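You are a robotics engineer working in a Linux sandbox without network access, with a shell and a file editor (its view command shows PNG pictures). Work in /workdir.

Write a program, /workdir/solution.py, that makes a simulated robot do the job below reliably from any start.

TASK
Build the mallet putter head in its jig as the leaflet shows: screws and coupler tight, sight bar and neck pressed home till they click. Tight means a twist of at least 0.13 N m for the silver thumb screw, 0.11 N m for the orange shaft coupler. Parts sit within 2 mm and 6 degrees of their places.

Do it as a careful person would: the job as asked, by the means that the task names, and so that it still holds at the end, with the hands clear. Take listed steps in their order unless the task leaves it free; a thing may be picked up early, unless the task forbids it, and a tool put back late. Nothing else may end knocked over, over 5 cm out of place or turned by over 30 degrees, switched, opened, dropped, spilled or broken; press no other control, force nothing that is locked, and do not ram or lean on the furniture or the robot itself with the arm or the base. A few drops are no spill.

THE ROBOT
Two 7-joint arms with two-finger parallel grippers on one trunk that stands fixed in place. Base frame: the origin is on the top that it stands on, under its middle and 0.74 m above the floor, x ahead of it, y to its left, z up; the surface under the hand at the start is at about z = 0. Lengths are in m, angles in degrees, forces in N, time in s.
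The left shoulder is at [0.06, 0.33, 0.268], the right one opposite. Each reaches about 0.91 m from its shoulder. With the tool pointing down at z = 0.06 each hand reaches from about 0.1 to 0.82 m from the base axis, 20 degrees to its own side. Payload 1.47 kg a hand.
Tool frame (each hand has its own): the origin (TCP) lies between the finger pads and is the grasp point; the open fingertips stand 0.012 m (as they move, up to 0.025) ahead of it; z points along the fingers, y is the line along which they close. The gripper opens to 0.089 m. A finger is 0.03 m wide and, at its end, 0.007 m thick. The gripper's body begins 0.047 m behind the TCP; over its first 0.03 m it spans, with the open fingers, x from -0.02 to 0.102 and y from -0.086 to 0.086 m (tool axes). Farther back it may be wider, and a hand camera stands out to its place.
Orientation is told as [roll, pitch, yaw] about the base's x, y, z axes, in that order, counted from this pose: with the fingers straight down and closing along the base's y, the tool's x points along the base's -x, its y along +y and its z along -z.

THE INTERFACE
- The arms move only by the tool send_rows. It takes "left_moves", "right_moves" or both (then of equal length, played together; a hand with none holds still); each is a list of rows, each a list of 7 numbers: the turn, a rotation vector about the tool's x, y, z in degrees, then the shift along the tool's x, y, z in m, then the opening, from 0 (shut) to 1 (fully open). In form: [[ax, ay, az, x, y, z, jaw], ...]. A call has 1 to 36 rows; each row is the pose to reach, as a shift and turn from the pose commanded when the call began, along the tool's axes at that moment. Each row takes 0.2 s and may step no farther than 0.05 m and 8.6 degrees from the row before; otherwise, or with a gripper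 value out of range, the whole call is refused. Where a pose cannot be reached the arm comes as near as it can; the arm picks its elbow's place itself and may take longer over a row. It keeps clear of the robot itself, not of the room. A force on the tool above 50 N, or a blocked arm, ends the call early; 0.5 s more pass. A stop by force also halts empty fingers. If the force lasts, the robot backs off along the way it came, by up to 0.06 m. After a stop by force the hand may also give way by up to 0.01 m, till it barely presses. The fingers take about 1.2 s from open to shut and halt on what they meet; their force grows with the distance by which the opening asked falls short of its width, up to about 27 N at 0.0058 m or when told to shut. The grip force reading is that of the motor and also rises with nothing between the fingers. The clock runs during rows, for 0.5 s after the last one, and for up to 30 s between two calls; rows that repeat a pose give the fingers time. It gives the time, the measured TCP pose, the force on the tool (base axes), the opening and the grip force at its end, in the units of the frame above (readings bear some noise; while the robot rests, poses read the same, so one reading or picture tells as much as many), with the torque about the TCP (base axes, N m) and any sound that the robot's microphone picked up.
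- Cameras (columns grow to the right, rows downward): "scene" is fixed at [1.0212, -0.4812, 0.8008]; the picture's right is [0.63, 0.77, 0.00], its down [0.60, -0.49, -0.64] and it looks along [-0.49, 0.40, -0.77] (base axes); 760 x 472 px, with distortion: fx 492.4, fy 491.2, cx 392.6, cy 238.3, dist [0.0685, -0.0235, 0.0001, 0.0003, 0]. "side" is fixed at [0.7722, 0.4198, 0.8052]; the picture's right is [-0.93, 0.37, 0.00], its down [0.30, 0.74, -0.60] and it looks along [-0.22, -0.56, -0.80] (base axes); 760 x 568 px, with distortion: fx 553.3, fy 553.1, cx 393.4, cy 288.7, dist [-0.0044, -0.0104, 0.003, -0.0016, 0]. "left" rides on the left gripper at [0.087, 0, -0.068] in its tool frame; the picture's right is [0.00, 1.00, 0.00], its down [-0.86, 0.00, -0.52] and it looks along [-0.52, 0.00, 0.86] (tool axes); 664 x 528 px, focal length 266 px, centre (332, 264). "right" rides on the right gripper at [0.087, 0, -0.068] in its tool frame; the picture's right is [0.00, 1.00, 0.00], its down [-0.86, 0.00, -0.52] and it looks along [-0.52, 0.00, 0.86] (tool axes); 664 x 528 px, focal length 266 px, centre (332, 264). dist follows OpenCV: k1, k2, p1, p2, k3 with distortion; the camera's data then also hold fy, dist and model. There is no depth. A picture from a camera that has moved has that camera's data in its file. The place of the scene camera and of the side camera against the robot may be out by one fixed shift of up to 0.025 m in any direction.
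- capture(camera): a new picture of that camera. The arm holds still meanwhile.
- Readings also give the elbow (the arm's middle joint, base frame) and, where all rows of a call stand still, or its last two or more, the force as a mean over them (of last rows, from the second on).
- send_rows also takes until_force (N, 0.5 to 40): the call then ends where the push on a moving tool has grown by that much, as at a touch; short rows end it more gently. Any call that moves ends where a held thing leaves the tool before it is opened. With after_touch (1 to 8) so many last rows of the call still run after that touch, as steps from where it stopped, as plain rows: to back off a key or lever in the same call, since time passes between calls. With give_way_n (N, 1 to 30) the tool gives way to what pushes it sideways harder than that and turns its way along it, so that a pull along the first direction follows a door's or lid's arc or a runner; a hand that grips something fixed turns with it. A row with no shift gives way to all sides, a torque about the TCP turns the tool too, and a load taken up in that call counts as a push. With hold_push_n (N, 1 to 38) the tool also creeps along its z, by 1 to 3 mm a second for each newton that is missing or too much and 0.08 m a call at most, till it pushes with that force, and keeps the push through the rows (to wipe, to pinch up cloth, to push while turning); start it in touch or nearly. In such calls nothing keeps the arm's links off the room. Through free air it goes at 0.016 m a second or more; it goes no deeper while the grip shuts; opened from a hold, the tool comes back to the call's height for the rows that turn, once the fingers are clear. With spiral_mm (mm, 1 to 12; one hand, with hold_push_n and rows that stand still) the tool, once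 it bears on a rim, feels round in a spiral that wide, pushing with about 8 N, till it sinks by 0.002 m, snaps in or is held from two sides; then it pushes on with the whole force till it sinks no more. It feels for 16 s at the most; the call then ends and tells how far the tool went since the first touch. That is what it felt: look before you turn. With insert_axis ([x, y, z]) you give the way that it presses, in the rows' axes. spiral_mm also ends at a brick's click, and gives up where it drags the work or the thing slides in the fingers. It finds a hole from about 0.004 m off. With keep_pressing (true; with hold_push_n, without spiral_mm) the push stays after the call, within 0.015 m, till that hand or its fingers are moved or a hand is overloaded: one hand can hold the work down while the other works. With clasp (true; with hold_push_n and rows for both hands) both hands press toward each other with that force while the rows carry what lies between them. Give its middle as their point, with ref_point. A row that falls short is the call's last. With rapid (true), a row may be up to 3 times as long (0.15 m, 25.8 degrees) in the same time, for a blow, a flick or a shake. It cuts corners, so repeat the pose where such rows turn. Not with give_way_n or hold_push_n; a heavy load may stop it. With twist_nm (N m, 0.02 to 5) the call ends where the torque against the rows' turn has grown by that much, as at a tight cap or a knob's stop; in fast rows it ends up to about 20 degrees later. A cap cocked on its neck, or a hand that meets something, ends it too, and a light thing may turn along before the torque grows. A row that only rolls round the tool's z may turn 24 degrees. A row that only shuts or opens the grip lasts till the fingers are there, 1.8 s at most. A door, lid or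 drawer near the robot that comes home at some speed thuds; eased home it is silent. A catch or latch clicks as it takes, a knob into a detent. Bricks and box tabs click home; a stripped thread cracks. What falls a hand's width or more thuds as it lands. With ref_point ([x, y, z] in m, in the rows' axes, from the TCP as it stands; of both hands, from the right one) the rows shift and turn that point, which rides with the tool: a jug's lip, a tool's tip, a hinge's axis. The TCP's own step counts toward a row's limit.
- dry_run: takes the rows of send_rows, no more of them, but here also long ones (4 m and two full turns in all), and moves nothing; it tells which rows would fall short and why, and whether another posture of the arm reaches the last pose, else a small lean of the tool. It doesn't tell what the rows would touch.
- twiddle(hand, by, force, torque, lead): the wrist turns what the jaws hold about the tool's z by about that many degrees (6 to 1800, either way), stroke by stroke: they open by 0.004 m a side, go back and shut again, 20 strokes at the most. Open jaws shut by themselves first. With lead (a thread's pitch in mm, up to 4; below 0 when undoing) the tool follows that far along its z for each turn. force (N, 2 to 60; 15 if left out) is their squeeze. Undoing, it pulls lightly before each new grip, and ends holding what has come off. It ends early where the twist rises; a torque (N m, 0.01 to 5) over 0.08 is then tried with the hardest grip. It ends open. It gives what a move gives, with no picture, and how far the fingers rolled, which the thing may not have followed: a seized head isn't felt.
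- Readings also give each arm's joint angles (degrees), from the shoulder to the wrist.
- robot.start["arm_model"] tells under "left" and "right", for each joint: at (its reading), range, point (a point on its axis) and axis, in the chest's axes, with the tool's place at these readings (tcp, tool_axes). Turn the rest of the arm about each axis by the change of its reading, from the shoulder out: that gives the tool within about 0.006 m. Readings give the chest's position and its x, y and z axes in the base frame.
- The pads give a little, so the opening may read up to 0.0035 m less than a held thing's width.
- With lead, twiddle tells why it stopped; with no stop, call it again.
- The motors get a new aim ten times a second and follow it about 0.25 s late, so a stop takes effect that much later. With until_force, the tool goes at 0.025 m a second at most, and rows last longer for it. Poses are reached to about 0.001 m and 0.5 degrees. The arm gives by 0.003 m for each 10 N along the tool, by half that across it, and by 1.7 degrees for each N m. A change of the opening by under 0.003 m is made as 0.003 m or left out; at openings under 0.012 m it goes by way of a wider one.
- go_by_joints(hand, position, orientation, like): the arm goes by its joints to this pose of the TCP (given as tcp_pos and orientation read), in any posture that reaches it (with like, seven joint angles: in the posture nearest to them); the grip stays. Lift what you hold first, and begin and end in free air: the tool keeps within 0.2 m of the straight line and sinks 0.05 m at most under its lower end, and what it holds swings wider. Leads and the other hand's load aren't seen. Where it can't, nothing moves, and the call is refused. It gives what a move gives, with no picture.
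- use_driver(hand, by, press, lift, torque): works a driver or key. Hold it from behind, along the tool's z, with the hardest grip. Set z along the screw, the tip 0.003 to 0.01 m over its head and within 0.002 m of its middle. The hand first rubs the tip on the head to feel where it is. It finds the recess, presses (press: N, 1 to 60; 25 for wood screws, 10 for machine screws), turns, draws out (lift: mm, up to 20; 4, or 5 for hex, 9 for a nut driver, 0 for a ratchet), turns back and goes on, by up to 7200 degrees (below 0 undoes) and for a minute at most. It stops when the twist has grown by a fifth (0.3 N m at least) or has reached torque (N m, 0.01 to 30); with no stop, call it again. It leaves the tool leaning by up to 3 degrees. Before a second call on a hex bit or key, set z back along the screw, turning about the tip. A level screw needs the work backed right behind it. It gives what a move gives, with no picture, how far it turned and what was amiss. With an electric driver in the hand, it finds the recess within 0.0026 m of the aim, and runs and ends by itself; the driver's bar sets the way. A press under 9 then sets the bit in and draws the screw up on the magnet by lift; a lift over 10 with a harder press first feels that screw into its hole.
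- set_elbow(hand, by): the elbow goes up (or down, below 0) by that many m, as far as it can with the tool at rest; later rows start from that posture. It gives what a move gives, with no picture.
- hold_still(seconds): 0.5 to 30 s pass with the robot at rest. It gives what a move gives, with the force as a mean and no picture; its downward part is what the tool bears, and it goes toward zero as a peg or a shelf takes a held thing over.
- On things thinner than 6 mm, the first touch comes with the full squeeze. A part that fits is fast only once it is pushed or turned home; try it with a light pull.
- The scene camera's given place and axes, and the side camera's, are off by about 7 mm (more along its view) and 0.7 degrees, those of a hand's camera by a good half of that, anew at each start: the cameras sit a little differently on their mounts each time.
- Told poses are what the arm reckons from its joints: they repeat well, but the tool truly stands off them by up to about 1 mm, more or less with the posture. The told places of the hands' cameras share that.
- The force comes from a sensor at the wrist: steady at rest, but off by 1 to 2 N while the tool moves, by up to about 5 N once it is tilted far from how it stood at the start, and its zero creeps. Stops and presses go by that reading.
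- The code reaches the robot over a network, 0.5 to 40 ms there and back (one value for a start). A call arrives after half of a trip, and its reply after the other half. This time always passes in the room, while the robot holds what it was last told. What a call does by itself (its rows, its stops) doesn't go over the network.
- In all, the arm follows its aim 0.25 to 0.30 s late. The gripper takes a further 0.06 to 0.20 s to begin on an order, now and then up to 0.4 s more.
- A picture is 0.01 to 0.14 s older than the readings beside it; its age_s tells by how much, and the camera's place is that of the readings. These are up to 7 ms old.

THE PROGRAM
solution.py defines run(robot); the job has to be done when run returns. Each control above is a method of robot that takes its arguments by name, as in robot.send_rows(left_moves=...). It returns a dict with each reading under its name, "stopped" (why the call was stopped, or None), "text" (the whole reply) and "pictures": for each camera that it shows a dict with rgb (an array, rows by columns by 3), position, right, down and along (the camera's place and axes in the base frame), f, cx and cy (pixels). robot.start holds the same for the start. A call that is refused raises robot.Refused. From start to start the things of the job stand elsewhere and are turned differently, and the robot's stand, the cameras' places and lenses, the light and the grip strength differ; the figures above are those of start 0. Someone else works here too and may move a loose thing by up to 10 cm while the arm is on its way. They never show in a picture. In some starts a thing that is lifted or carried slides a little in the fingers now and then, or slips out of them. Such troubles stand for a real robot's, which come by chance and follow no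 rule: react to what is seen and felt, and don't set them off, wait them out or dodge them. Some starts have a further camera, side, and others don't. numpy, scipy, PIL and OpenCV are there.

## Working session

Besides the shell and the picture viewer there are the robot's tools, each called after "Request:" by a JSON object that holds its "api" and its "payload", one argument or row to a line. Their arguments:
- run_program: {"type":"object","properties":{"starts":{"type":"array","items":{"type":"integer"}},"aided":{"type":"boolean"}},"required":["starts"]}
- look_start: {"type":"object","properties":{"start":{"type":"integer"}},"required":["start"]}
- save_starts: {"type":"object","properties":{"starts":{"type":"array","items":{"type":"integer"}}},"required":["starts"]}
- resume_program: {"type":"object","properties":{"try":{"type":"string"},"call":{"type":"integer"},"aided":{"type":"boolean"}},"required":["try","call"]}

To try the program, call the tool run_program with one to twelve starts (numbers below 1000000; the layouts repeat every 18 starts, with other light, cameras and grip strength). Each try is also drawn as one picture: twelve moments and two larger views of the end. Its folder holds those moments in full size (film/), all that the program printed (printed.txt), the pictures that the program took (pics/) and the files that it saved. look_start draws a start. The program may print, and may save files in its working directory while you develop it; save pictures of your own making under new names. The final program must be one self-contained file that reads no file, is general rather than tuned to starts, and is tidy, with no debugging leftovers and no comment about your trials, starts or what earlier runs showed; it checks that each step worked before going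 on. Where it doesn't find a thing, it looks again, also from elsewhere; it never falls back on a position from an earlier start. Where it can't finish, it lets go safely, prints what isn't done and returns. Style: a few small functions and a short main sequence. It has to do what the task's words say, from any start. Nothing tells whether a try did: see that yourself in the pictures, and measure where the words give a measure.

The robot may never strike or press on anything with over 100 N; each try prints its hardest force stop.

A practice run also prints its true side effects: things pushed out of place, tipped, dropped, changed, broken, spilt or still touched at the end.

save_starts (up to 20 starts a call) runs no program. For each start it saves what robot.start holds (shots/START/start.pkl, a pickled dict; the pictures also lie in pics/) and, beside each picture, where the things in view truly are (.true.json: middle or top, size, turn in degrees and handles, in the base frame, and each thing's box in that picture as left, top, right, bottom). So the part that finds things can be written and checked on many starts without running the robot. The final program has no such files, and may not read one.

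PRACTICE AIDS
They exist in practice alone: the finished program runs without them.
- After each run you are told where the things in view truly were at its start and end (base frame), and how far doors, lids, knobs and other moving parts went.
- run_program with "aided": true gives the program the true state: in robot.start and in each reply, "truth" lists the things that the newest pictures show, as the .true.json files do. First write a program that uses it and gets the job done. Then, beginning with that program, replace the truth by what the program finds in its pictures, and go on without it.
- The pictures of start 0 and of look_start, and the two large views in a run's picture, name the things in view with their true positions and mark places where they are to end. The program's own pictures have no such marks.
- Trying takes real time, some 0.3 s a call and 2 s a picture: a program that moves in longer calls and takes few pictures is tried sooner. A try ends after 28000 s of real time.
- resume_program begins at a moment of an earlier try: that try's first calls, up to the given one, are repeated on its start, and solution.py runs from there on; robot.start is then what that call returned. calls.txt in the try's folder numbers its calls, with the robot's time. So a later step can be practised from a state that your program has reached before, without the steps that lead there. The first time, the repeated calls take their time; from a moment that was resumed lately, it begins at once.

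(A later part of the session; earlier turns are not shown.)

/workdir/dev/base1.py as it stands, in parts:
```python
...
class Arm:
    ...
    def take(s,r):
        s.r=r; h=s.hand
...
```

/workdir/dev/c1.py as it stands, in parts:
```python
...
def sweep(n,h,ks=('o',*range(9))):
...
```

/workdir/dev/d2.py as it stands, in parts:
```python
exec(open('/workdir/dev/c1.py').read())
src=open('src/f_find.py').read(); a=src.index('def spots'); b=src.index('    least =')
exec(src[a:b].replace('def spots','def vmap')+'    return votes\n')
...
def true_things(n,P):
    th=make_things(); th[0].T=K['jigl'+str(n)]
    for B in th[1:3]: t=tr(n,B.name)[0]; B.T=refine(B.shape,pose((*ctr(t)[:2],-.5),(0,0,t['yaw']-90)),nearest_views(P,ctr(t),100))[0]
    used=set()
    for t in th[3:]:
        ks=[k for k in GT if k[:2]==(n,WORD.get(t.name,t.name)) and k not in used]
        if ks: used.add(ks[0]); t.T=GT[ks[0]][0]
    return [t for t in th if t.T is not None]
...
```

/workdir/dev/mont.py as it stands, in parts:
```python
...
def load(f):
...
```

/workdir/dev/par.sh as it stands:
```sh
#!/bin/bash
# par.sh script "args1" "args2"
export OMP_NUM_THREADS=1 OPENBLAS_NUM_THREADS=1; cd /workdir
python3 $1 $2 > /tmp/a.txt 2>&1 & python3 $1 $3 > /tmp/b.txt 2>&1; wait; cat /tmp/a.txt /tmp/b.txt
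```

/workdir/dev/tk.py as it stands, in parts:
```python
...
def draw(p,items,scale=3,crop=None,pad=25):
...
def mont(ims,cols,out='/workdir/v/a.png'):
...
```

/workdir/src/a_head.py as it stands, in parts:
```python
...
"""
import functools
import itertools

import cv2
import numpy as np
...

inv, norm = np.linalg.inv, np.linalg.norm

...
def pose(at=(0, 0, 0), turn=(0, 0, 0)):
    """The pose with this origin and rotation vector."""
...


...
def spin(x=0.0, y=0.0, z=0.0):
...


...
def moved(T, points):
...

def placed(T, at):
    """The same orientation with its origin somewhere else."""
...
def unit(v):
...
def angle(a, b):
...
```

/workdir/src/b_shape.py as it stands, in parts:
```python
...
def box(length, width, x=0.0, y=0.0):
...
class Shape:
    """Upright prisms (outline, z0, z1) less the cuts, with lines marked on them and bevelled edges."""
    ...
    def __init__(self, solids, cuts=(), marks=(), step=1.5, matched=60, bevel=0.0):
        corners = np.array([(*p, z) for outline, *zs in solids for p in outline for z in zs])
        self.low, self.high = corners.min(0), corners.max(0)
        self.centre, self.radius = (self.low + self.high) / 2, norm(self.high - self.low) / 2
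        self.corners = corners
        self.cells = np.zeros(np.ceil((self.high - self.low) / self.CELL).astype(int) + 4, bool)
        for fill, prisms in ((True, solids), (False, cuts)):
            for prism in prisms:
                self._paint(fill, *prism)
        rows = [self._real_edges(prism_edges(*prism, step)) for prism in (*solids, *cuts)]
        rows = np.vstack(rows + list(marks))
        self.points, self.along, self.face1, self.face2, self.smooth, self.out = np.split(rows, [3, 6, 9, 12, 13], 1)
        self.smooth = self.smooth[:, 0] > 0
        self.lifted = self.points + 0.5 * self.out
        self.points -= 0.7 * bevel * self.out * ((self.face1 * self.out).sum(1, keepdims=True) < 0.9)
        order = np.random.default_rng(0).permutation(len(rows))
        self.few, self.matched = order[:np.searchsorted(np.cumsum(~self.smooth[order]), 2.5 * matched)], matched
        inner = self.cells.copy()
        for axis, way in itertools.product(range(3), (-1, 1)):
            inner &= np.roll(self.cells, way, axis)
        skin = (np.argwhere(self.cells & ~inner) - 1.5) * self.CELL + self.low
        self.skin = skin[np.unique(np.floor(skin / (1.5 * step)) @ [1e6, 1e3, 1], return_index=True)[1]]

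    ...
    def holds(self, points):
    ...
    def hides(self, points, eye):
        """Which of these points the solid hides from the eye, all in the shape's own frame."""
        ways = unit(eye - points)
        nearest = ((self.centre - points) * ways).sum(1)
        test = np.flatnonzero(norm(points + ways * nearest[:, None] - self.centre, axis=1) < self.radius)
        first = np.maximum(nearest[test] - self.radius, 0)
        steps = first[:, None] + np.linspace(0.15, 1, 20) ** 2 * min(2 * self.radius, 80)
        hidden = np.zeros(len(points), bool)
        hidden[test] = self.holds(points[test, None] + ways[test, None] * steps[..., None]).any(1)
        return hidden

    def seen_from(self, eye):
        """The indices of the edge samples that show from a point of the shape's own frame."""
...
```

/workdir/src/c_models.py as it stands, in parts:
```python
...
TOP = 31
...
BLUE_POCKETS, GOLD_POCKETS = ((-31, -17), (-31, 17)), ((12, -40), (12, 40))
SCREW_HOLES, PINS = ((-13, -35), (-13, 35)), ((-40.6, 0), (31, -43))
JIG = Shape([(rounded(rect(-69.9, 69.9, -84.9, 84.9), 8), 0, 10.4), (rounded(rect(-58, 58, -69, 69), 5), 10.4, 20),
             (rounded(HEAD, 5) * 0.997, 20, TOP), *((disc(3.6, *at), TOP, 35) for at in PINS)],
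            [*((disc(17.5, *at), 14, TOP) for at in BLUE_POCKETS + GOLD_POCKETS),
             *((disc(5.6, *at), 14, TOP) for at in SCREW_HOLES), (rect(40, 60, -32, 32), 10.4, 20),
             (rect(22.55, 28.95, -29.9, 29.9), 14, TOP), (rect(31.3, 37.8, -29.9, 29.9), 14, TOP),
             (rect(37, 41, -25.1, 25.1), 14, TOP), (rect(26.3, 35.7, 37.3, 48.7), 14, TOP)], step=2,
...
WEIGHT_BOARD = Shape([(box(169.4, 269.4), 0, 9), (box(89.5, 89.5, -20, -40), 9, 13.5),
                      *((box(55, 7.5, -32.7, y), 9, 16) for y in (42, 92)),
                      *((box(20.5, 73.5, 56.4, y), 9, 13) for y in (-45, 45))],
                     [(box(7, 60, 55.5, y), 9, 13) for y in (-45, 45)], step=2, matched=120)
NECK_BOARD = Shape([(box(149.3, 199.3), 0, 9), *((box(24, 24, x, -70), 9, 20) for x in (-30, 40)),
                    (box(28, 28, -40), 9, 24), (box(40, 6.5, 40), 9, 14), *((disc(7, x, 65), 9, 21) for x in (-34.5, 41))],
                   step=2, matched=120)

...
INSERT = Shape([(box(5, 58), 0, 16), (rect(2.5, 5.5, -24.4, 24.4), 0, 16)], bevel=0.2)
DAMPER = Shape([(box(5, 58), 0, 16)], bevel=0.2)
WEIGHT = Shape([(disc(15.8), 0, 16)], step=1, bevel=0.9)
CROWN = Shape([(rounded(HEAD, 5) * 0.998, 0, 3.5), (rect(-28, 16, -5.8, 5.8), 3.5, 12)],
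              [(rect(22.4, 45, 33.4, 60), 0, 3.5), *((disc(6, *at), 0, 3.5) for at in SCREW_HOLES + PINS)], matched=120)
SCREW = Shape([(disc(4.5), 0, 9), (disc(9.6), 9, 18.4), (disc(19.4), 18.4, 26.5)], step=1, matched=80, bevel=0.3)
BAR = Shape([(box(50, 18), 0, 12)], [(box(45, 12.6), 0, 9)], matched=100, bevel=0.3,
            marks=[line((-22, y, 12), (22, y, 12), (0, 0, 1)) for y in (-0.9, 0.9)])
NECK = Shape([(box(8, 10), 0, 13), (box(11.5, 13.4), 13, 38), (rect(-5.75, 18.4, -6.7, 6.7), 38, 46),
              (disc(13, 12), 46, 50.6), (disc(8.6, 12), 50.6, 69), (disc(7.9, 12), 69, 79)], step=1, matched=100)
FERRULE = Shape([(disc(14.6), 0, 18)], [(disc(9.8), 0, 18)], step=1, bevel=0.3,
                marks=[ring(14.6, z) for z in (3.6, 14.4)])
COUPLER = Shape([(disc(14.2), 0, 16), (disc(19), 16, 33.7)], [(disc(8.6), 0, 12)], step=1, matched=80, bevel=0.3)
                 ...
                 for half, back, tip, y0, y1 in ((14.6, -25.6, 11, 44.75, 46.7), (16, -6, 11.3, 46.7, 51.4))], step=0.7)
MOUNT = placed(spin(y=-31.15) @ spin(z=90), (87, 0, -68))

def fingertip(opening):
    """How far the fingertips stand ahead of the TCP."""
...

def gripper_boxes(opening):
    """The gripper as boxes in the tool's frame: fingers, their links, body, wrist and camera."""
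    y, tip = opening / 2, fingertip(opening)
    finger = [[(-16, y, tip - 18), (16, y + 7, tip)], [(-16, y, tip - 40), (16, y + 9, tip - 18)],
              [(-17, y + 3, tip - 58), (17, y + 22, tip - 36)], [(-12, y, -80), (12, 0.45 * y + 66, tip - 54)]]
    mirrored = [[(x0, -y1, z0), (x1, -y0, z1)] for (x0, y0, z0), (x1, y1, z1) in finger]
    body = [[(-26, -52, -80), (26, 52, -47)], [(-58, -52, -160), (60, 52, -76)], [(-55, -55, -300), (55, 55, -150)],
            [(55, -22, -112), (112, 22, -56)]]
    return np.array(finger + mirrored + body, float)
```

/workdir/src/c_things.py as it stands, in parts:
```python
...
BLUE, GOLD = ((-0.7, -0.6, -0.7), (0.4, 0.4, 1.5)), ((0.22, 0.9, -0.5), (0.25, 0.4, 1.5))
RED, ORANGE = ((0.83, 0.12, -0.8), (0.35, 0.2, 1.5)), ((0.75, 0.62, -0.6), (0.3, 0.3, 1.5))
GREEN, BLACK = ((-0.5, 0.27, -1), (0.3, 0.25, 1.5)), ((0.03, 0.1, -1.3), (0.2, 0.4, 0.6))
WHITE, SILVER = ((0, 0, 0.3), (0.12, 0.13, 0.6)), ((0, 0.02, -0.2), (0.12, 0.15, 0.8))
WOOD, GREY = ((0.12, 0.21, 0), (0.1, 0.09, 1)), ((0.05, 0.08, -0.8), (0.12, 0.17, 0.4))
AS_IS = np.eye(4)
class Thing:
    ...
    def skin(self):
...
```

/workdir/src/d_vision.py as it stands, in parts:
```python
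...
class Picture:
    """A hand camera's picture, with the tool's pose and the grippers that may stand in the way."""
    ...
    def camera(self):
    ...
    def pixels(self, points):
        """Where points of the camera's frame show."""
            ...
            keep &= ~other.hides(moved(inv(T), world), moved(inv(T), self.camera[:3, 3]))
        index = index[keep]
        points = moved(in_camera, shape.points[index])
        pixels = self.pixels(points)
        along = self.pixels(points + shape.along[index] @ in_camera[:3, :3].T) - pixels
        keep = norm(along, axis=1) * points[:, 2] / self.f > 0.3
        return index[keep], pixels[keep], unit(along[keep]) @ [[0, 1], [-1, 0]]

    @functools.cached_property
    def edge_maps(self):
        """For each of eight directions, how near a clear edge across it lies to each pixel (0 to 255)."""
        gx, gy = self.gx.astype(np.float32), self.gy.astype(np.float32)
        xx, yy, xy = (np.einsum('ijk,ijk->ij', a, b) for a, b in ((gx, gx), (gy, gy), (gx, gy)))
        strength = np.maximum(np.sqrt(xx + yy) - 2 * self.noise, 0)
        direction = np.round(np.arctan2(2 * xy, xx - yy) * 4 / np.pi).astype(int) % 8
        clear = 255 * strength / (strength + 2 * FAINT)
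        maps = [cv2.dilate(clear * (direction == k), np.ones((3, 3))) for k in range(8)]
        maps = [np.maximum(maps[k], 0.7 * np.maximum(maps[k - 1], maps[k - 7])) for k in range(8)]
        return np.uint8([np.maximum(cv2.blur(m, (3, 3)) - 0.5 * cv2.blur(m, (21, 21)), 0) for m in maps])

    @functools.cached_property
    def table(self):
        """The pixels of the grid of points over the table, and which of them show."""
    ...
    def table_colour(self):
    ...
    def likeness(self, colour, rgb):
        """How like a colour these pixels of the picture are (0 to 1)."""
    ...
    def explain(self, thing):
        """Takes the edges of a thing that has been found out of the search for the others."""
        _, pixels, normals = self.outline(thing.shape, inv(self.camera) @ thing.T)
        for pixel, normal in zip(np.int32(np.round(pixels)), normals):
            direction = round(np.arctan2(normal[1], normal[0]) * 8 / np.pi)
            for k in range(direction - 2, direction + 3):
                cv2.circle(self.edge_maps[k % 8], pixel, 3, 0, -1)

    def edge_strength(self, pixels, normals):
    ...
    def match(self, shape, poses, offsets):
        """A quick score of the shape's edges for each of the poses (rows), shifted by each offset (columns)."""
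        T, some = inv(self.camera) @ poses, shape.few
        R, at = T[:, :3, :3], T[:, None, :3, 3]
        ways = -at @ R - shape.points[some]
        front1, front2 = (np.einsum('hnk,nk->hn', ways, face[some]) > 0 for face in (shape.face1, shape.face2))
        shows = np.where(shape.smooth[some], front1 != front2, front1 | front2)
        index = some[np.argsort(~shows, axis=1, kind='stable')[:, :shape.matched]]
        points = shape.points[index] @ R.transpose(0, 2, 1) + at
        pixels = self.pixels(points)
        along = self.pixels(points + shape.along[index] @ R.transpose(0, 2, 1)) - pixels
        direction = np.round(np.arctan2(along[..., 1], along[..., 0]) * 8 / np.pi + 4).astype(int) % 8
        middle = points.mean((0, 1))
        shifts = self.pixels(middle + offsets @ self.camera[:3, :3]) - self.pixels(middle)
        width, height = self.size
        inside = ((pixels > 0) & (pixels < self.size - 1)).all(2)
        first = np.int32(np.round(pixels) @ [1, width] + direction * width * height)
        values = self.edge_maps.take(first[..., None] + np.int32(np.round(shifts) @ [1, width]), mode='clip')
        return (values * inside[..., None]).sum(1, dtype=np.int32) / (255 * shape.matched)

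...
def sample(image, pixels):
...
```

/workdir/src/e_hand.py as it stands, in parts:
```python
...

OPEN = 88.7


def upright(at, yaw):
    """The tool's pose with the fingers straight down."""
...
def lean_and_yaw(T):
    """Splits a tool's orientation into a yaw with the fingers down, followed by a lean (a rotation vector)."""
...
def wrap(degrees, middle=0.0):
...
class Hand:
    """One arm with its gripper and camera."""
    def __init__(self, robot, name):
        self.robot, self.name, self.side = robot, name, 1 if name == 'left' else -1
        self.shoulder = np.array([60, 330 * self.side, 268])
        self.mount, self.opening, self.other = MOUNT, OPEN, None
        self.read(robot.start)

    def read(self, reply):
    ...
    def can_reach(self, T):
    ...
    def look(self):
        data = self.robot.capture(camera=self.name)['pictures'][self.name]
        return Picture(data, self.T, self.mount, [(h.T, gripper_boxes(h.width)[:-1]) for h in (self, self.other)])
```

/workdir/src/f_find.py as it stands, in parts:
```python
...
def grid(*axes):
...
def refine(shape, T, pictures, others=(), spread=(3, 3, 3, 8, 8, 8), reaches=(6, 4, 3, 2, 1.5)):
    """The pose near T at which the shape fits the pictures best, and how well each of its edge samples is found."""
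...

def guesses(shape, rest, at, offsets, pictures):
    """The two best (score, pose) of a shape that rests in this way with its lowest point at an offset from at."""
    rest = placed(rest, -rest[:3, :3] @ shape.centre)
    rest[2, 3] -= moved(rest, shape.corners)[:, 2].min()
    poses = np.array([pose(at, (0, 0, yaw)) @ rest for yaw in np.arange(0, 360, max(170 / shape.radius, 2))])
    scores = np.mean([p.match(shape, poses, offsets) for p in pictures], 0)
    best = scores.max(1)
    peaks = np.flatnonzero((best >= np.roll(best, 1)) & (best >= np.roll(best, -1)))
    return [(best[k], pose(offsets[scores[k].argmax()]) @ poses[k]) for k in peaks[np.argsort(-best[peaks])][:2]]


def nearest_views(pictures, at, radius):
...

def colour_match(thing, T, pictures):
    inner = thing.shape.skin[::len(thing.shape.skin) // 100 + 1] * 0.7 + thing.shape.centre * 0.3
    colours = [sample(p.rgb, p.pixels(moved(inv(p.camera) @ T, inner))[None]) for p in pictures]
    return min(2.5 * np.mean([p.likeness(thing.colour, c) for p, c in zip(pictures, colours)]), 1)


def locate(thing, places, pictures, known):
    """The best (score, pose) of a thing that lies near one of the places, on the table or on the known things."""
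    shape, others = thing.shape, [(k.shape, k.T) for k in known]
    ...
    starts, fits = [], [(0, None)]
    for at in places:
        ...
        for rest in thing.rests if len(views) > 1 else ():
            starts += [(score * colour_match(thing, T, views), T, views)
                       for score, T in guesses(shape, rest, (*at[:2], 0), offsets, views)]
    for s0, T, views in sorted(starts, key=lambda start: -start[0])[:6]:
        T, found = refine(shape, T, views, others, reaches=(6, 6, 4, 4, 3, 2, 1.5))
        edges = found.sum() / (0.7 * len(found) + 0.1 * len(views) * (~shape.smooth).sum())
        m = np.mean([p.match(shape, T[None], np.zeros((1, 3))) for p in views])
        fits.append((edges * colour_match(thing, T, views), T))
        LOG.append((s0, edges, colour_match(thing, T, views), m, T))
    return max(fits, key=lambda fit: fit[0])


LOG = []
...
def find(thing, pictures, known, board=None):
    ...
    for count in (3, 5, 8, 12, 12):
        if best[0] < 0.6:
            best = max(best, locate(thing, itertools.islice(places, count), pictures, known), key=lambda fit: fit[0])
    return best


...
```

```bash
cd /workdir; python3 - <<'E'
s=open('src/f_find.py').read()
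s=s.replace('''        if best[0] < 0.6:
            best = max(best, locate(thing, itertools.islice(places, count), pictures, known), key=lambda fit: fit[0])
    return best
''','''        if best[0] < 0.5:
            best = max(best, locate(thing, itertools.islice(places, count), pictures, known, 6), key=first)
    if best[0]:
        best = max(best, locate(thing, [moved(best[1], thing.shape.centre)], pictures, known, 12), key=first)
    return best
''')
s=s.replace("def locate(thing, places, pictures, known):","def locate(thing, places, pictures, known, tries):")
s=s.replace("sorted(starts, key=lambda start: -start[0])[:6]","sorted(starts, key=first, reverse=True)[:tries]").replace("max(fits, key=lambda fit: fit[0])","max(fits, key=first)")
s=s.replace("        m = np.mean([p.match(shape, T[None], np.zeros((1, 3))) for p in views])\n","").replace("views), m, T))","views), 0, T))")
open('src/f_find.py','w').write(s)
s=open('src/a_head.py').read()
s=s.replace("import itertools\n","import itertools\nimport operator\n").replace("inv, norm = np.linalg.inv, np.linalg.norm","inv, norm, first = np.linalg.inv, np.linalg.norm, operator.itemgetter(0)")
open('src/a_head.py','w').write(s)
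s=open('src/b_shape.py').read()
s=s.replace("first = np.maximum(nearest","enter = np.maximum(nearest").replace("steps = first[:, None]","steps = enter[:, None]")
open('src/b_shape.py','w').write(s)
s=open('src/d_vision.py').read()
s=s.replace("first = np.int32(","flat = np.int32(").replace("take(first[...","take(flat[...")
open('src/d_vision.py','w').write(s)
E
dev/par.sh dev/d1.py "3 4 5 7 9" "10 11 12 14 16 17"
```

```text
3 29s screw 0.54/0.00 0mm 2d
4 44s bar 0.50/0.21 6mm 90d <<<< | screw 0.50/0.33 1mm 0d
5 28s 
7 31s 
9 30s screw 0.52/0.00 1mm 2d
10 27s 
11 38s screw 0.52/0.00 1mm 0d | screw 0.48/0.36 1mm 0d
12 30s screw 0.52/0.00 0mm 0d | screw 0.51/0.00 1mm 2d
14 37s weight 0.63/0.38 1mm 0d | damper 0.55/0.00 5mm 80d <<<< | screw 0.53/0.00 1mm 1d | screw 0.50/0.33 1mm 1d
16 28s screw 0.55/0.00 2mm 1d | screw 0.53/0.00 1mm 2d
17 38s neck b 0.52/0.00 1mm 0d | screw 0.46/0.32 1mm 2d | screw 0.42/0.32 1mm 1d
```

```bash
cd /workdir; cat > dev/t.py <<'E'
exec(open('/workdir/dev/d2.py').read())
ims=[]
for n,nm,h in ((4,'bar','l'),(14,'damper','r'),(17,'screw','l')):
    P=sweep(n,h,('o',2,3,4,5,6,7,8)); w=P[0].table_colour()
    for p in P: p.white=w
    P=P[1:]
    th=true_things(n,P); t=[t for t in th if t.name==nm][0]; known=[k for k in th[:3]]
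    for k in known:
        for p in P: p.explain(k)
    V=nearest_views(P,t.centre,t.shape.radius); T,f=refine(t.shape,t.T,V,[(k.shape,k.T) for k in known])
    print(nm,t.centre,'true: found',f.sum(),len(f),colour_match(t,T,V),[p.match(t.shape,T[None],np.zeros((1,3)))[0,0].round(2) for p in V])
    LOG.clear(); s,U=locate(t,[t.centre],P,known,12)
    for l in LOG: print('  ',np.array(l[:3]),moved(l[4],t.shape.centre)-t.centre,l[4][2,:3])
    ims+=[cv2.resize(draw(p,[(t.shape,T)],4,50),(400,400)) for p in V]
mont(ims,4)
E
python3 dev/t.py
```

```text
Traceback (most recent call last):
  File "/workdir/dev/t.py", line 1, in <module>
    exec(open('/workdir/dev/d2.py').read())
    ~~~~^^^^^^^^^^^^^^^^^^^^^^^^^^^^^^^^^^^
  File "<string>", line 2, in <module>
ValueError: substring not found
```

View /workdir/v/a.png

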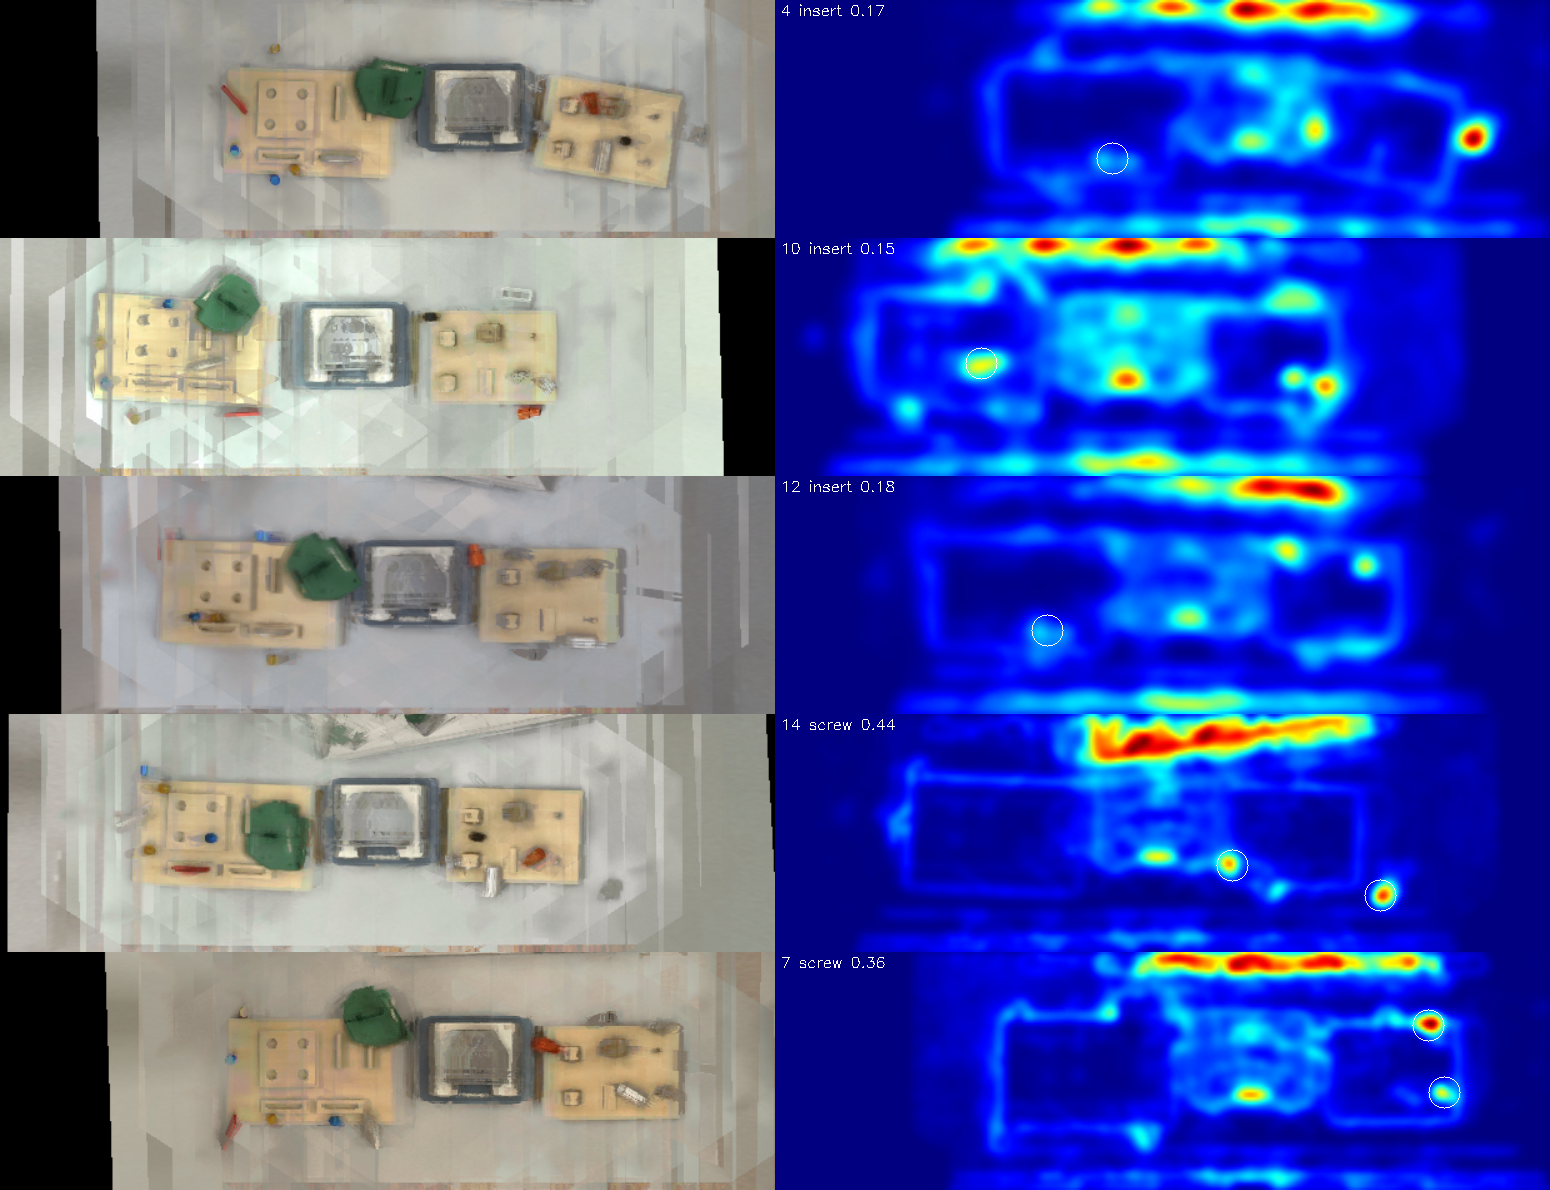

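```bash
cd /workdir; sed -i '2,3d' dev/d2.py; python3 dev/t.py
```

```text
Traceback (most recent call last):
  File "/workdir/dev/t.py", line 7, in <module>
    th=true_things(n,P); t=[t for t in th if t.name==nm][0]; known=[k for k in th[:3]]
  File "<string>", line 6, in true_things
  File "/workdir/src/f_find.py", line 21, in refine
    x, found = adjust(lambda x: [(p, shape, C @ U, others) for U in [nudged(T, shape.centre, x)] for p, C in views],
               ~~~~~~^^^^^^^^^^^^^^^^^^^^^^^^^^^^^^^^^^^^^^^^^^^^^^^^^^^^^^^^^^^^^^^^^^^^^^^^^^^^^^^^^^^^^^^^^^^^^^^
  File "/workdir/src/d_vision.py", line 157, in adjust
    J, miss, clear = np.vstack(slopes), np.concatenate(misses), np.concatenate(weights)
                     ~~~~~~~~~^^^^^^^^
ValueError: need at least one array to concatenate
```

```bash
cd /workdir; sed -i 's/nearest_views(P,ctr(t),100))/nearest_views(P,ctr(t),100) or P)/' dev/d2.py; python3 dev/t.py
```

```text
bar [608.7  344.07  15.15] true: found 509.0039128085714 763 1 [np.float64(0.35), np.float64(0.33), np.float64(0.24), np.float64(0.16)]
   [0.34 0.4  1.  ] [-1.08 -7.01 -4.58] [ 0.05  1.   -0.03]
   [0.3  0.35 1.  ] [ 0.05 -5.89  7.  ] [-0.03  1.   -0.05]
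   [0.28 0.37 1.  ] [-0.02 -4.65  8.19] [ 0.18  0.98 -0.05]
   [0.28 0.38 1.  ] [-0.05 -6.88 -1.23] [0.16 0.98 0.07]
   [0.28 0.45 1.  ] [-1.65 -8.59  0.27] [0.01 0.16 0.99]
   [0.27 0.41 0.98] [ 2.83  3.82 -4.4 ] [ 0.01  0.22 -0.98]
   [0.27 0.44 1.  ] [ 1.27  5.59 -2.64] [-0.    0.03 -1.  ]
   [0.26 0.41 1.  ] [-1.68 -8.49  1.16] [0.1  0.14 0.99]
   [0.26 0.42 1.  ] [-1.92 -9.58 -2.31] [ 0.06 -0.01  1.  ]
   [0.24 0.37 0.85] [ 1.11  6.22 -1.95] [ 0.13 -0.02 -0.99]
   [0.18 0.45 0.93] [-1.68 -8.59  0.29] [-0.02 -0.16  0.99]
   [0.15 0.26 0.62] [-0.47 -7.52 10.72] [ 0.25 -0.02 -0.97]
damper [ 605.43 -316.21   16.79] true: found 256.155634474724 391 1 [np.float64(0.27), np.float64(0.16), np.float64(0.18)]
   [0.22 0.65 0.71] [ 5.66  3.67 -6.19] [-0.1  0.   1. ]
   [0.2  0.56 0.95] [-1.41  2.76 -6.29] [-1.   -0.    0.07]
   [0.19 0.65 0.69] [ 5.71  1.74 -6.18] [0.11 0.   0.99]
   [0.19 0.43 0.93] [ 4.92  3.22 -2.75] [ 0.03 -0.16  0.99]
   [0.18 0.56 0.95] [-1.4   2.68 -6.3 ] [-1.   -0.   -0.07]
   [0.17 0.46 1.  ] [-1.29 -0.37 -2.9 ] [-0.98 -0.22 -0.02]
   [0.16 0.41 1.  ] [-0.99  2.56  0.75] [-0.99 -0.11  0.04]
   [0.11 0.47 0.72] [5.44 5.43 6.71] [-0.08 -0.33  0.94]
screw [577.79 200.    18.25] true: found 250.4167566027973 707 1 [np.float64(0.42), np.float64(0.35), np.float64(0.37), np.float64(0.33)]
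   [0.33 0.42 1.  ] [-0.   -0.03  0.04] [-0.99 -0.01 -0.11]
   [0.32 0.25 1.  ] [-1.06  0.4   2.61] [-0.03 -0.02 -1.  ]
   [0.31 0.3  1.  ] [-3.67 -2.55 -5.96] [-0.   -0.09 -1.  ]
   [0.3  0.26 1.  ] [-9.25  4.46 -1.12] [-0.92 -0.    0.38]
   [0.3  0.35 1.  ] [-7.39  1.97 -7.13] [-0.07 -0.14  0.99]
   [0.3  0.36 1.  ] [-7.39  2.14 -7.14] [0.01 0.17 0.99]
   [0.3  0.26 1.  ] [-1.94 -8.43 -7.74] [-0.93 -0.    0.37]
   [0.29 0.28 1.  ] [-3.76 -5.28 -2.75] [-0.99  0.01 -0.13]
```

```bash
cd /workdir; python3 - <<'E'
s=open('src/b_shape.py').read()
a=s.index("        order = np.random"); b=s.index("        inner = self.cells.copy()")
s=s[:a]+s[b:]
s=s.replace("self.corners = corners\n","self.corners, self.matched = corners, matched\n")
s+='''
    @functools.cache
    def few_seen(self, way):
        """A fixed number of the edge samples that show from this direction."""
        index = self.seen_from(self.centre + 250 * unit(np.array(way)))
        return index[np.linspace(0, len(index) - 1, self.matched).astype(int)]
'''
open('src/b_shape.py','w').write(s)
s=open('src/d_vision.py').read()
a=s.index("        T, some = inv"); b=s.index("        points = shape.points[index] @ R")
s=s[:a]+'''        T = inv(self.camera) @ poses
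        R, at = T[:, :3, :3], T[:, None, :3, 3]
        index = np.array([shape.few_seen(tuple(way)) for way in np.round(4 * unit((-at @ R)[:, 0] - shape.centre))])
'''+s[b:]
s=s.replace('''        for pixel, normal in zip(np.int32(np.round(pixels)), normals):
            direction = round(np.arctan2(normal[1], normal[0]) * 8 / np.pi)
            for k in range(direction - 2, direction + 3):
                cv2.circle(self.edge_maps[k % 8], pixel, 3, 0, -1)
''','''        directions = np.round(np.arctan2(normals[:, 1], normals[:, 0]) * 8 / np.pi)
        for k, edges in enumerate(self.edge_maps):
            columns, rows = np.int32(np.round(pixels[(directions - k + 2) % 8 < 5])).T
            mask = np.zeros_like(edges)
            mask[rows, columns] = 1
            edges[cv2.dilate(mask, np.ones((5, 5))) > 0] //= 3
''')
open('src/d_vision.py','w').write(s)
s=open('src/c_models.py').read()
s=s.replace("CROWN = Shape([","CROWN = Shape([").replace("for at in SCREW_HOLES + PINS)], matched=120)","for at in SCREW_HOLES + PINS)], matched=80)").replace("box(45, 12.6), 0, 9)], matched=100,","box(45, 12.6), 0, 9)], matched=80,").replace("step=1, matched=100)","step=1, matched=80)")
open('src/c_models.py','w').write(s)
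E
dev/par.sh dev/d1.py "3 4 5 7 9" "10 11 12 14 16 17"
```

```text
3 29s screw 0.54/0.00 0mm 2d
4 28s 
5 26s ferrul 0.78/0.37 1mm 1d
7 28s 
9 28s screw 0.52/0.00 1mm 2d
10 26s 
11 32s screw 0.52/0.00 1mm 1d | screw 0.48/0.36 1mm 0d
12 28s insert 0.67/0.39 1mm 1d | screw 0.52/0.00 0mm 0d | screw 0.51/0.00 1mm 2d
14 30s weight 0.63/0.38 1mm 0d | damper 0.56/0.00 8mm 6d <<<< | screw 0.54/0.00 2mm 4d | screw 0.50/0.34 1mm 1d
16 24s screw 0.55/0.00 2mm 1d | screw 0.53/0.00 1mm 2d
17 31s neck b 0.52/0.00 1mm 0d | screw 0.46/0.34 1mm 2d | screw 0.42/0.34 1mm 1d
```

```bash
cd /workdir; python3 - <<'E'
s=open('src/f_find.py').read()
a=s.index("def colour_match"); b=s.index("def locate")
s=s[:a]+'''def plausible(thing, T, pictures, known):
    """About 1 if the thing at this pose has its colour in the pictures and is not sunk into anything, else less."""
    inner = moved(T, thing.shape.skin[::len(thing.shape.skin) // 100 + 1] * 0.7 + thing.shape.centre * 0.3)
    colours = [sample(p.rgb, p.pixels(moved(inv(p.camera), inner))[None]) for p in pictures]
    sunk = np.any([inner[:, 2] < -1] + [k.shape.holds(moved(inv(k.T), inner)) for k in known], 0).mean()
    return 1.2 * np.mean([p.likeness(thing.colour, c) for p, c in zip(pictures, colours)]) ** 0.4 * (1 - sunk)


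'''+s[b:]
s=s.replace("colour_match(thing, T, views)","plausible(thing, T, views, known)")
open('src/f_find.py','w').write(s)
E
dev/par.sh dev/d1.py "3 4 5 7 9" "10 11 12 14 16 17"
```

```text
3 26s weight 0.66/0.36 1mm 0d
4 35s neck 0.54/0.14 0mm 0d | screw 0.51/0.00 1mm 0d
5 25s 
7 29s jig 0.78/0.36 1mm 0d
9 35s neck 0.47/0.15 2mm 1d
10 24s insert 0.55/0.00 2mm 2d | jig 0.74/0.35 2mm 0d
11 31s neck 0.53/0.13 1mm 1d | screw 0.50/0.00 1mm 1d | screw 0.46/0.36 1mm 0d
12 29s screw 0.55/0.00 0mm 0d | screw 0.52/0.00 1mm 2d
14 34s weight 0.64/0.40 1mm 0d | damper 0.40/0.21 4mm 10d <<<< | neck 0.52/0.17 0mm 1d | screw 0.53/0.00 1mm 1d
16 27s screw 0.52/0.00 1mm 2d
17 34s neck b 0.55/0.00 1mm 0d | neck 0.54/0.13 0mm 0d | screw 0.45/0.35 1mm 2d | screw 0.45/0.35 1mm 1d
```

```bash
cd /workdir; sed -i "s/in ((4,'bar','l'),(14,'damper','r'),(17,'screw','l'))/in ((14,'damper','r'),(17,'screw','l'))/; s/colour_match(t,T,V)/plausible(t,T,V,known)/" dev/t.py; python3 dev/t.py
```

```text
damper [ 605.43 -316.21   16.79] true: found 256.155634474724 391 1.0930570363998413 [np.float64(0.32), np.float64(0.3), np.float64(0.28)]
   [0.21 0.45 0.54] [ 5.24  3.22 -3.38] [ 0.02 -0.14  0.99]
   [0.19 0.55 0.68] [ 3.7   1.78 -3.51] [-0.11 -0.16  0.98]
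   [0.18 0.65 0.36] [ 5.67  1.76 -6.09] [-0.11 -0.    0.99]
   [0.18 0.46 0.73] [-1.29 -0.37 -2.9 ] [-0.98 -0.22 -0.02]
   [0.17 0.65 0.35] [ 5.67  1.76 -6.09] [0.11 0.   0.99]
   [0.14 0.56 0.59] [-1.41  2.76 -6.29] [-1.   -0.    0.07]
   [0.14 0.55 0.59] [-1.4   3.13 -6.28] [-1.    0.   -0.07]
   [0.09 0.36 0.43] [-0.9   5.44 -6.91] [-0.97 -0.22  0.06]
screw [577.79 200.    18.25] true: found 250.4167566027973 707 1.0517594814300537 [np.float64(0.4), np.float64(0.4), np.float64(0.43), np.float64(0.35)]
   [0.37 0.42 1.06] [-0.   -0.03  0.04] [-0.99 -0.01 -0.11]
   [0.3  0.29 0.65] [-2.46  0.1  -2.18] [-0.05  0.01 -1.  ]
   [0.28 0.25 0.93] [ 3.92  0.02 -6.68] [-0.93 -0.03  0.37]
   [0.28 0.28 0.89] [-2.04 -3.97 -4.04] [-0.99  0.01 -0.16]
   [0.28 0.26 0.86] [-2.54 -5.52 -7.54] [-0.93  0.01  0.38]
   [0.27 0.31 0.85] [-7.42 -0.22 -6.71] [-0.12  0.06  0.99]
   [0.27 0.32 0.86] [-7.41 -0.17 -6.77] [-0.04  0.13  0.99]
   [0.15 0.29 0.41] [-4.27 -0.15 -6.15] [-0.03  0.01 -1.  ]
```

```bash
cd /workdir; python3 - <<'E'
s=open('src/f_find.py').read()
s=s.replace('''def guesses(shape, rest, at, offsets, pictures):
    """The two best (score, pose) of a shape that rests in this way with its lowest point at an offset from at."""
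    rest = placed(rest, -rest[:3, :3] @ shape.centre)
    rest[2, 3] -= moved(rest, shape.corners)[:, 2].min()
''','''def inside(things, points):
    return np.any([points[..., 2] < -1] + [k.shape.holds(moved(inv(k.T), points)) for k in things], 0)


def guesses(shape, rest, at, offsets, pictures, known):
    """The two best (score, pose) of a shape that rests in this way with its lowest point at an offset from at."""
    rest = placed(rest, -rest[:3, :3] @ shape.centre)
    height = -moved(rest, shape.corners)[:, 2].min()
    rest[2, 3] += height
''')
s=s.replace("for p in pictures], 0)\n    best =","for p in pictures], 0)\n    scores[:, inside(known, offsets + at + (0, 0, 0.7 * height))] = 0\n    best =")
s=s.replace("    sunk = np.any([inner[:, 2] < -1] + [k.shape.holds(moved(inv(k.T), inner)) for k in known], 0).mean()\n","    sunk = inside(known, inner).mean()\n")
s=s.replace("offsets, views)]","offsets, views, known)]")
s=s.replace("""    for k in known:
        votes[k.shape.holds(moved(inv(k.T), TABLE))] = 0
""","    votes[inside(known, TABLE)] = 0\n")
open('src/f_find.py','w').write(s)
s=open('src/c_models.py').read()
s=s.replace("for x in (-34.5, 41))],\n                   step=2","for x in (-34.5, 41))],\n                   [(box(9.4, 11.4, -40), 10, 24)], step=2")
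open('src/c_models.py','w').write(s)
E
dev/par.sh dev/d1.py "3 4 5 7 9" "10 11 12 14 16 17"
```

```text
3 36s weight 0.66/0.36 1mm 0d
4 37s neck 0.54/0.15 0mm 0d | screw 0.51/0.00 1mm 0d
5 33s 
7 35s jig 0.78/0.36 1mm 0d | neck b 0.70/0.35 1mm 0d
9 43s neck 0.47/0.15 2mm 1d
10 33s insert 0.55/0.00 2mm 2d | jig 0.74/0.35 2mm 0d
11 43s neck 0.53/0.17 1mm 0d | screw 0.50/0.00 1mm 1d | screw 0.45/0.36 1mm 0d
12 33s screw 0.55/0.00 0mm 0d | screw 0.52/0.00 1mm 2d
14 34s weight 0.64/0.40 1mm 0d | neck 0.51/0.17 0mm 1d | screw 0.53/0.00 1mm 1d
16 31s screw 0.52/0.00 1mm 2d
17 45s neck b 0.54/0.00 1mm 0d | neck 0.54/0.13 0mm 0d | screw 0.45/0.35 1mm 2d | screw 0.45/0.35 1mm 1d
```

```bash
cd /workdir; python3 - <<'E'
s=open('src/c_things.py').read()
a=s.index("AS_IS =")
s=s[:a]+'''AS_IS, X, Y = np.eye(4), np.array([1.0, 0, 0]), np.array([0, 1.0, 0])
ROLLS = [spin(z=a) for a in range(0, 360, 15)]
ROLLS_AND_FLIPS = ROLLS + [roll @ pose((0, 0, 0), (0, 180, 0)) for roll in ROLLS]


class Thing:
    """Something on the table; T is its pose, or None as long as that is not known."""
    holds = ()

    def __init__(self, name, shape, colour, rests=(AS_IS,)):
        self.name, self.shape, self.colour, self.rests, self.T = name, shape, colour, rests, None

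    @property
    def skin(self):
        return moved(self.T, self.shape.skin)

    @property
    def centre(self):
        return moved(self.T, self.shape.centre)


class Part(Thing):
    """A loose thing that goes to a seat on its base, where it begins to engage at the height 'way' above the seat.

    A hold is (closing axis, width, point between the pads); only the first one lets a hand put the part in.
    """

    def __init__(self, name, shape, colour, rests, symmetries, holds, base, seat, way):
        super().__init__(name, shape, colour, rests)
        self.symmetries = [pose(shape.centre) @ turn @ pose(-shape.centre) for turn in symmetries]
        self.holds, self.base, self.seat, self.way, self.done = holds, base, pose(seat), way, False


def leaning(rests, axis, leans=(0, 15)):
    return [pose(turn=axis * lean) @ rest for lean in leans for rest in rests]


def make_things():
    """The jig, the two boards, and the parts in the leaflet's order."""
    jig, round_rests, half_turn = Thing('jig', JIG, SILVER), (AS_IS, spin(y=90)), (AS_IS, spin(z=180))
    insert = Part('face insert', INSERT, WHITE, leaning((*round_rests, spin(y=-90)), X, (0, 15, -15)),
                  (AS_IS, spin(x=180)), [(X, 8, (1.5, 0, 13)), (Y, 58, (0, 0, 8))], jig, (34.55, 0, 14), 17)
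    damper = Part('damper', DAMPER, RED, leaning(round_rests, X), (*half_turn, spin(x=180), spin(y=180)),
                  [(X, 5, (0, 0, 13)), (Y, 58, (0, 0, 8))], jig, (25.75, 0, 14), 17)
    weights = [Part(name, WEIGHT, colour, round_rests, ROLLS_AND_FLIPS, [(Y, 16, (0, 0, 13)), (Y, 16, (0, 0, 3.5))],
                    jig, (*at, 14), 17)
               for name, colour, pockets in (('blue weight', BLUE, BLUE_POCKETS), ('gold weight', GOLD, GOLD_POCKETS))
               for at in pockets]
    crown = Part('crown', CROWN, GREEN, [AS_IS] + [inv(roll) @ spin(x=11) @ roll for roll in ROLLS[::3]], [AS_IS],
                 [(Y, 11.6, (-4, 0, 9.5))], jig, (0, 0, TOP), 4)
    screws = [Part('thumb screw', SCREW, SILVER, [spin(y=a) for a in (0, 67, 97, 180)], ROLLS,
                   [(Y, 19.4, (0, 0, 22)), (Y, 9.6, (0, 0, 12)), (Y, 4.5, (0, 0, 6))], jig, (*at, TOP - 5.5), 9)
              for at in SCREW_HOLES]
    bar = Part('sight bar', BAR, WHITE, leaning((AS_IS, spin(x=90), spin(x=180)), Y), half_turn,
               [(Y, 18, (0, 0, 8)), (X, 50, (0, 0, 6))], crown, (-6, 0, 3.5), 9)
    neck = Part('neck', NECK, GREY, (AS_IS, spin(x=90), spin(x=-90)), [AS_IS],
                [(Y, 13.4, (4, 0, 39)), (X, 11.5, (0, 0, 20))], jig, (31, 43, TOP - 13), 13)
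    ferrule = Part('ferrule', FERRULE, BLACK, round_rests, ROLLS_AND_FLIPS,
                   [(Y, 14.6, (0, 0, 14.5)), (Y, 14.6, (0, 0, 4))], neck, (12, 0, 50.6), 28.4)
    coupler = Part('coupler', COUPLER, ORANGE, [spin(y=a) for a in (0, 75, 90, 107, 180)], ROLLS,
                   [(Y, 19, (0, 0, 22)), (Y, 14.2, (0, 0, 9))], neck, (12, 0, 68.6), 10.4)
    return [jig, Thing('weight board', WEIGHT_BOARD, WOOD), Thing('neck board', NECK_BOARD, WOOD),
            insert, damper, *weights, crown, *screws, bar, neck, ferrule, coupler]
'''
open('src/c_things.py','w').write(s)
s=open('src/c_models.py').read()
s=s.replace('''def gripper_boxes(opening):
    """The gripper as boxes in the tool's frame: fingers, their links, body, wrist and camera."""
    y, tip = opening / 2, fingertip(opening)
    finger = [[(-16, y, tip - 18), (16, y + 7, tip)], [(-16, y, tip - 40), (16, y + 9, tip - 18)],
''','''def gripper_boxes(opening, shut=OPEN):
    """The gripper as boxes in the tool's frame: fingers on their way to shut, links, body, wrist and camera."""
    y, inner, tip = opening / 2, min(opening, shut) / 2, fingertip(min(opening, shut))
    finger = [[(-15.5, inner, tip - 18), (15.5, y + 7, tip)], [(-15.5, inner, tip - 40), (15.5, y + 9, tip - 18)],
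''').replace("MOUNT = placed","OPEN = 88.7\nMOUNT = placed")
open('src/c_models.py','w').write(s)
s=open('src/e_hand.py').read()
s=s.replace("OPEN = 88.7\n\n\n","")
s=s.replace("self.mount, self.opening, self.other = MOUNT, OPEN, None","self.mount, self.white, self.opening, self.other = MOUNT, 170, OPEN, None\n        self.yaw, self.part, self.grip = 180 + 90 * self.side, None, None")
s=s.replace("return Picture(data, self.T, self.mount, [(h.T, gripper_boxes(h.width)[:-1]) for h in (self, self.other)])","grippers = [(self.T, gripper_boxes(self.width)[:-1]), (self.other.T, gripper_boxes(self.other.width))]\n        return Picture(data, self.T, self.mount, grippers, self.white)")
open('src/e_hand.py','w').write(s)
E
cat > src/g_grip.py <<'E'


# ------------------------------------------------------------------------------------------------ choosing a grip

Grip = collections.namedtuple('Grip', 'cost symmetry tool width opening final')
CORNERS = grid([0, 1], [0, 1], [0, 1])


def gap(boxes, tool, points):
    """How near the points come to the boxes of a gripper."""
    local = moved(inv(tool), points)[:, None]
    off = np.maximum(np.maximum(boxes[:, 0] - local, local - boxes[:, 1]), 0)
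    return np.sqrt(np.einsum('ijk,ijk->ij', off, off).min(initial=1e4))


def lowest(boxes, tool):
    return moved(tool, boxes[:, CORNERS, [0, 1, 2]])[..., 2].min()


def room(boxes, tool, points):
    """How near a gripper comes to the points and to the table."""
    low = lowest(boxes, tool)
    return min(low + 0.5, gap(boxes, tool, points[points[:, 2] > low - 4]))


def surroundings(things, at):
    """The points of the things that a gripper at this place might touch."""
    points = np.vstack([np.zeros((0, 3))] + [thing.skin for thing in things])
    return points[norm(points[:, :2] - at[:2], axis=1) < 40 + 2 * points[:, 2]]


@functools.cache
def gripper_points(opening):
    return np.vstack([grid(*(np.linspace(a, b, 9) for a, b in zip(*box))) for box in gripper_boxes(opening)])


def grips(part, down, holds):
    """Ways to take a part with the fingers along about this direction of its own frame, the best first."""
    found = []
    for symmetry, (axis, width, point) in itertools.product(part.symmetries, holds):
        way, side = down @ symmetry[:3, :3], np.cross(axis, (0, 0, -1))
        steepest = np.degrees(np.arctan2(way @ side, -way[2]))
        square = round(steepest / 90) * 90
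        for tilt in {square, *(square + 6 * round((steepest - square) / 6 + k) for k in (-4, -2, -1, 0, 1, 2, 4))}:
            z = pose(turn=axis * tilt)[:3, :3] @ (0, 0, -1)
            lean, final = angle(z, way), point == part.holds[0][2] and abs(tilt) < 30
            for flip, aside, depth, play in grid((1, -1), (0, 6, -6, 11.5, -11.5), (4.5, 3, 1.5), (8, 5)) if lean < 32 else ():
                tool = np.eye(4)
                tool[:3, :3] = np.c_[np.cross(axis * flip, z), axis * flip, z]
                tool[:3, 3] = point + tool[:3, :3] @ (aside, 0, depth - fingertip(width))
                cost = (lean / 15) ** 2 + ((tilt - square) / 8) ** 2 + (aside / 7) ** 2 + (4.5 - depth) ** 2 / 3
                found.append(Grip(cost + (8 - play) / 3, symmetry, tool, width, max(width + play, 12.5), final))
    return sorted(found, key=first)


def awkward(hand, tool):
    """A cost for an arm's pose; the camera is to keep away from the leaflet behind the work."""
    return (abs(wrap(lean_and_yaw(tool)[1] - 180)) / 110) ** 4 if hand.can_reach(tool) else np.inf


def fits(part, grip):
    """Whether the fingers close on the hold and on nothing else of the part."""
    skin = moved(inv(grip.tool), part.shape.skin)
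    return gap(gripper_boxes(grip.width), AS_IS, skin[abs(skin[:, 1]) > grip.width / 2 + 0.3]) > 0.8


def second_grip(part, grip):
    """The grip with which the other hand can take over a part to put it in, or None."""
    giver, best = gripper_boxes(grip.width + 8, grip.width), None
    for way in ((0, 0, -1), (0, 0, 1)):
        for taker in upright_grips(part, way):
            between = inv(grip.tool) @ taker.symmetry @ taker.tool
            if best and taker.cost > best.cost:
                break
            if abs(between[1, 1]) > 0.99 or abs(between[1, 1]) < 0.01:
                space = gap(giver, inv(between), gripper_points(taker.opening))
                cost = taker.cost + 3 * max(3 - space, 0) + 2 * between[2, 0] + 20 * max(between[2, 2], 0) ** 2
                if space > 1.2 and (not best or cost < best.cost):
                    best = taker._replace(cost=cost)
    return best


@functools.cache
def upright_grips(part, way):
    square = lambda grip: abs(grip.symmetry[0, 0]) > 0.99
    return [g for g in grips(part, np.array(way), part.holds[:1]) if g.final and square(g) and fits(part, g)]


def choose_grip(hand, part, things):
    """The best grip on a part where it lies, and the other hand's grip if the part has to be turned over."""
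    points, best = surroundings(things, part.centre), (np.inf, None, None)
    for grip in grips(part, -part.T[2, :3], part.holds):
        if grip.cost > best[0]:
            break
        tool = part.T @ grip.symmetry @ grip.tool
        cost = grip.cost + awkward(hand, tool)
        if cost >= best[0]:
            continue
        space = room(gripper_boxes(grip.opening, grip.width), tool, points)
        cost += 2 * max(3 - space, 0) ** 2
        if space > 0.9 and cost < best[0] and fits(part, grip):
            second = None if grip.final else second_grip(part, grip)
            cost += 0 if grip.final else second.cost + 2 if second else 30
            best = min(best, (cost, grip, second), key=first)
    return best
E
sed -i 's/^import functools/import collections\nimport functools/' src/a_head.py
cat > dev/p1.py <<'E'
exec(open('/workdir/dev/c1.py').read())
import time
class FakeRobot: start=pickle.load(open('shots/0/start.pkl','rb'))
H={'l':Hand(FakeRobot,'left'),'r':Hand(FakeRobot,'right')}
NM={'insert':'face insert','screw':'thumb screw','bar':'sight bar'}
def load_found(n):
    th=make_things()
    for name,h,T,s in pickle.load(open(f'dev/found{n}.pkl','rb')):
        for t in th:
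            if t.name==NM.get(name,name) and t.T is None: t.T=T; t.h=h; break
    return th
def desc(part,g,T=None):
    c=[p for a,w,p in part.holds if w==g.width]; L=inv(g.tool); q=min((moved(L,np.array(p,float)) for p in c),key=lambda q:abs(q[0])+abs(q[2]-20)*.99)
    s=f"w{g.width:g}+{g.opening-g.width:g} tilt{angle(g.tool[:3,2],(0,0,-1)):.0f} px{q[0]:.0f} d{fingertip(g.width)-q[2]:.1f}"
    if T is not None: l,y=lean_and_yaw(T@g.symmetry@g.tool); s+=f" lean{norm(l):.0f} yaw{y%360:.0f}"
    return s
if __name__=='__main__':
  for n in map(int,sys.argv[1:]):
    th=load_found(n); print('==',n)
    for part in th[3:]:
        t0=time.time(); others=[t for t in th if t is not part and t.T is not None]
        c,g,g2=choose_grip(H[part.h],part,others)
        if c>1.5 or time.time()-t0>2: print(f"{part.name:12s} tilt {angle(part.T[:3,2],(0,0,1)):3.0f} cost {c:.1f} {time.time()-t0:.1f}s",desc(part,g,part.T) if g else None,'->',desc(part,g2) if g2 else '')
        part.T=None
E
dev/par.sh dev/p1.py "3 4" "12 14"
```

```text
Still running in the background as job /tmp/bash_jobs.1000/b36a11e6202b (pid 2649).
```

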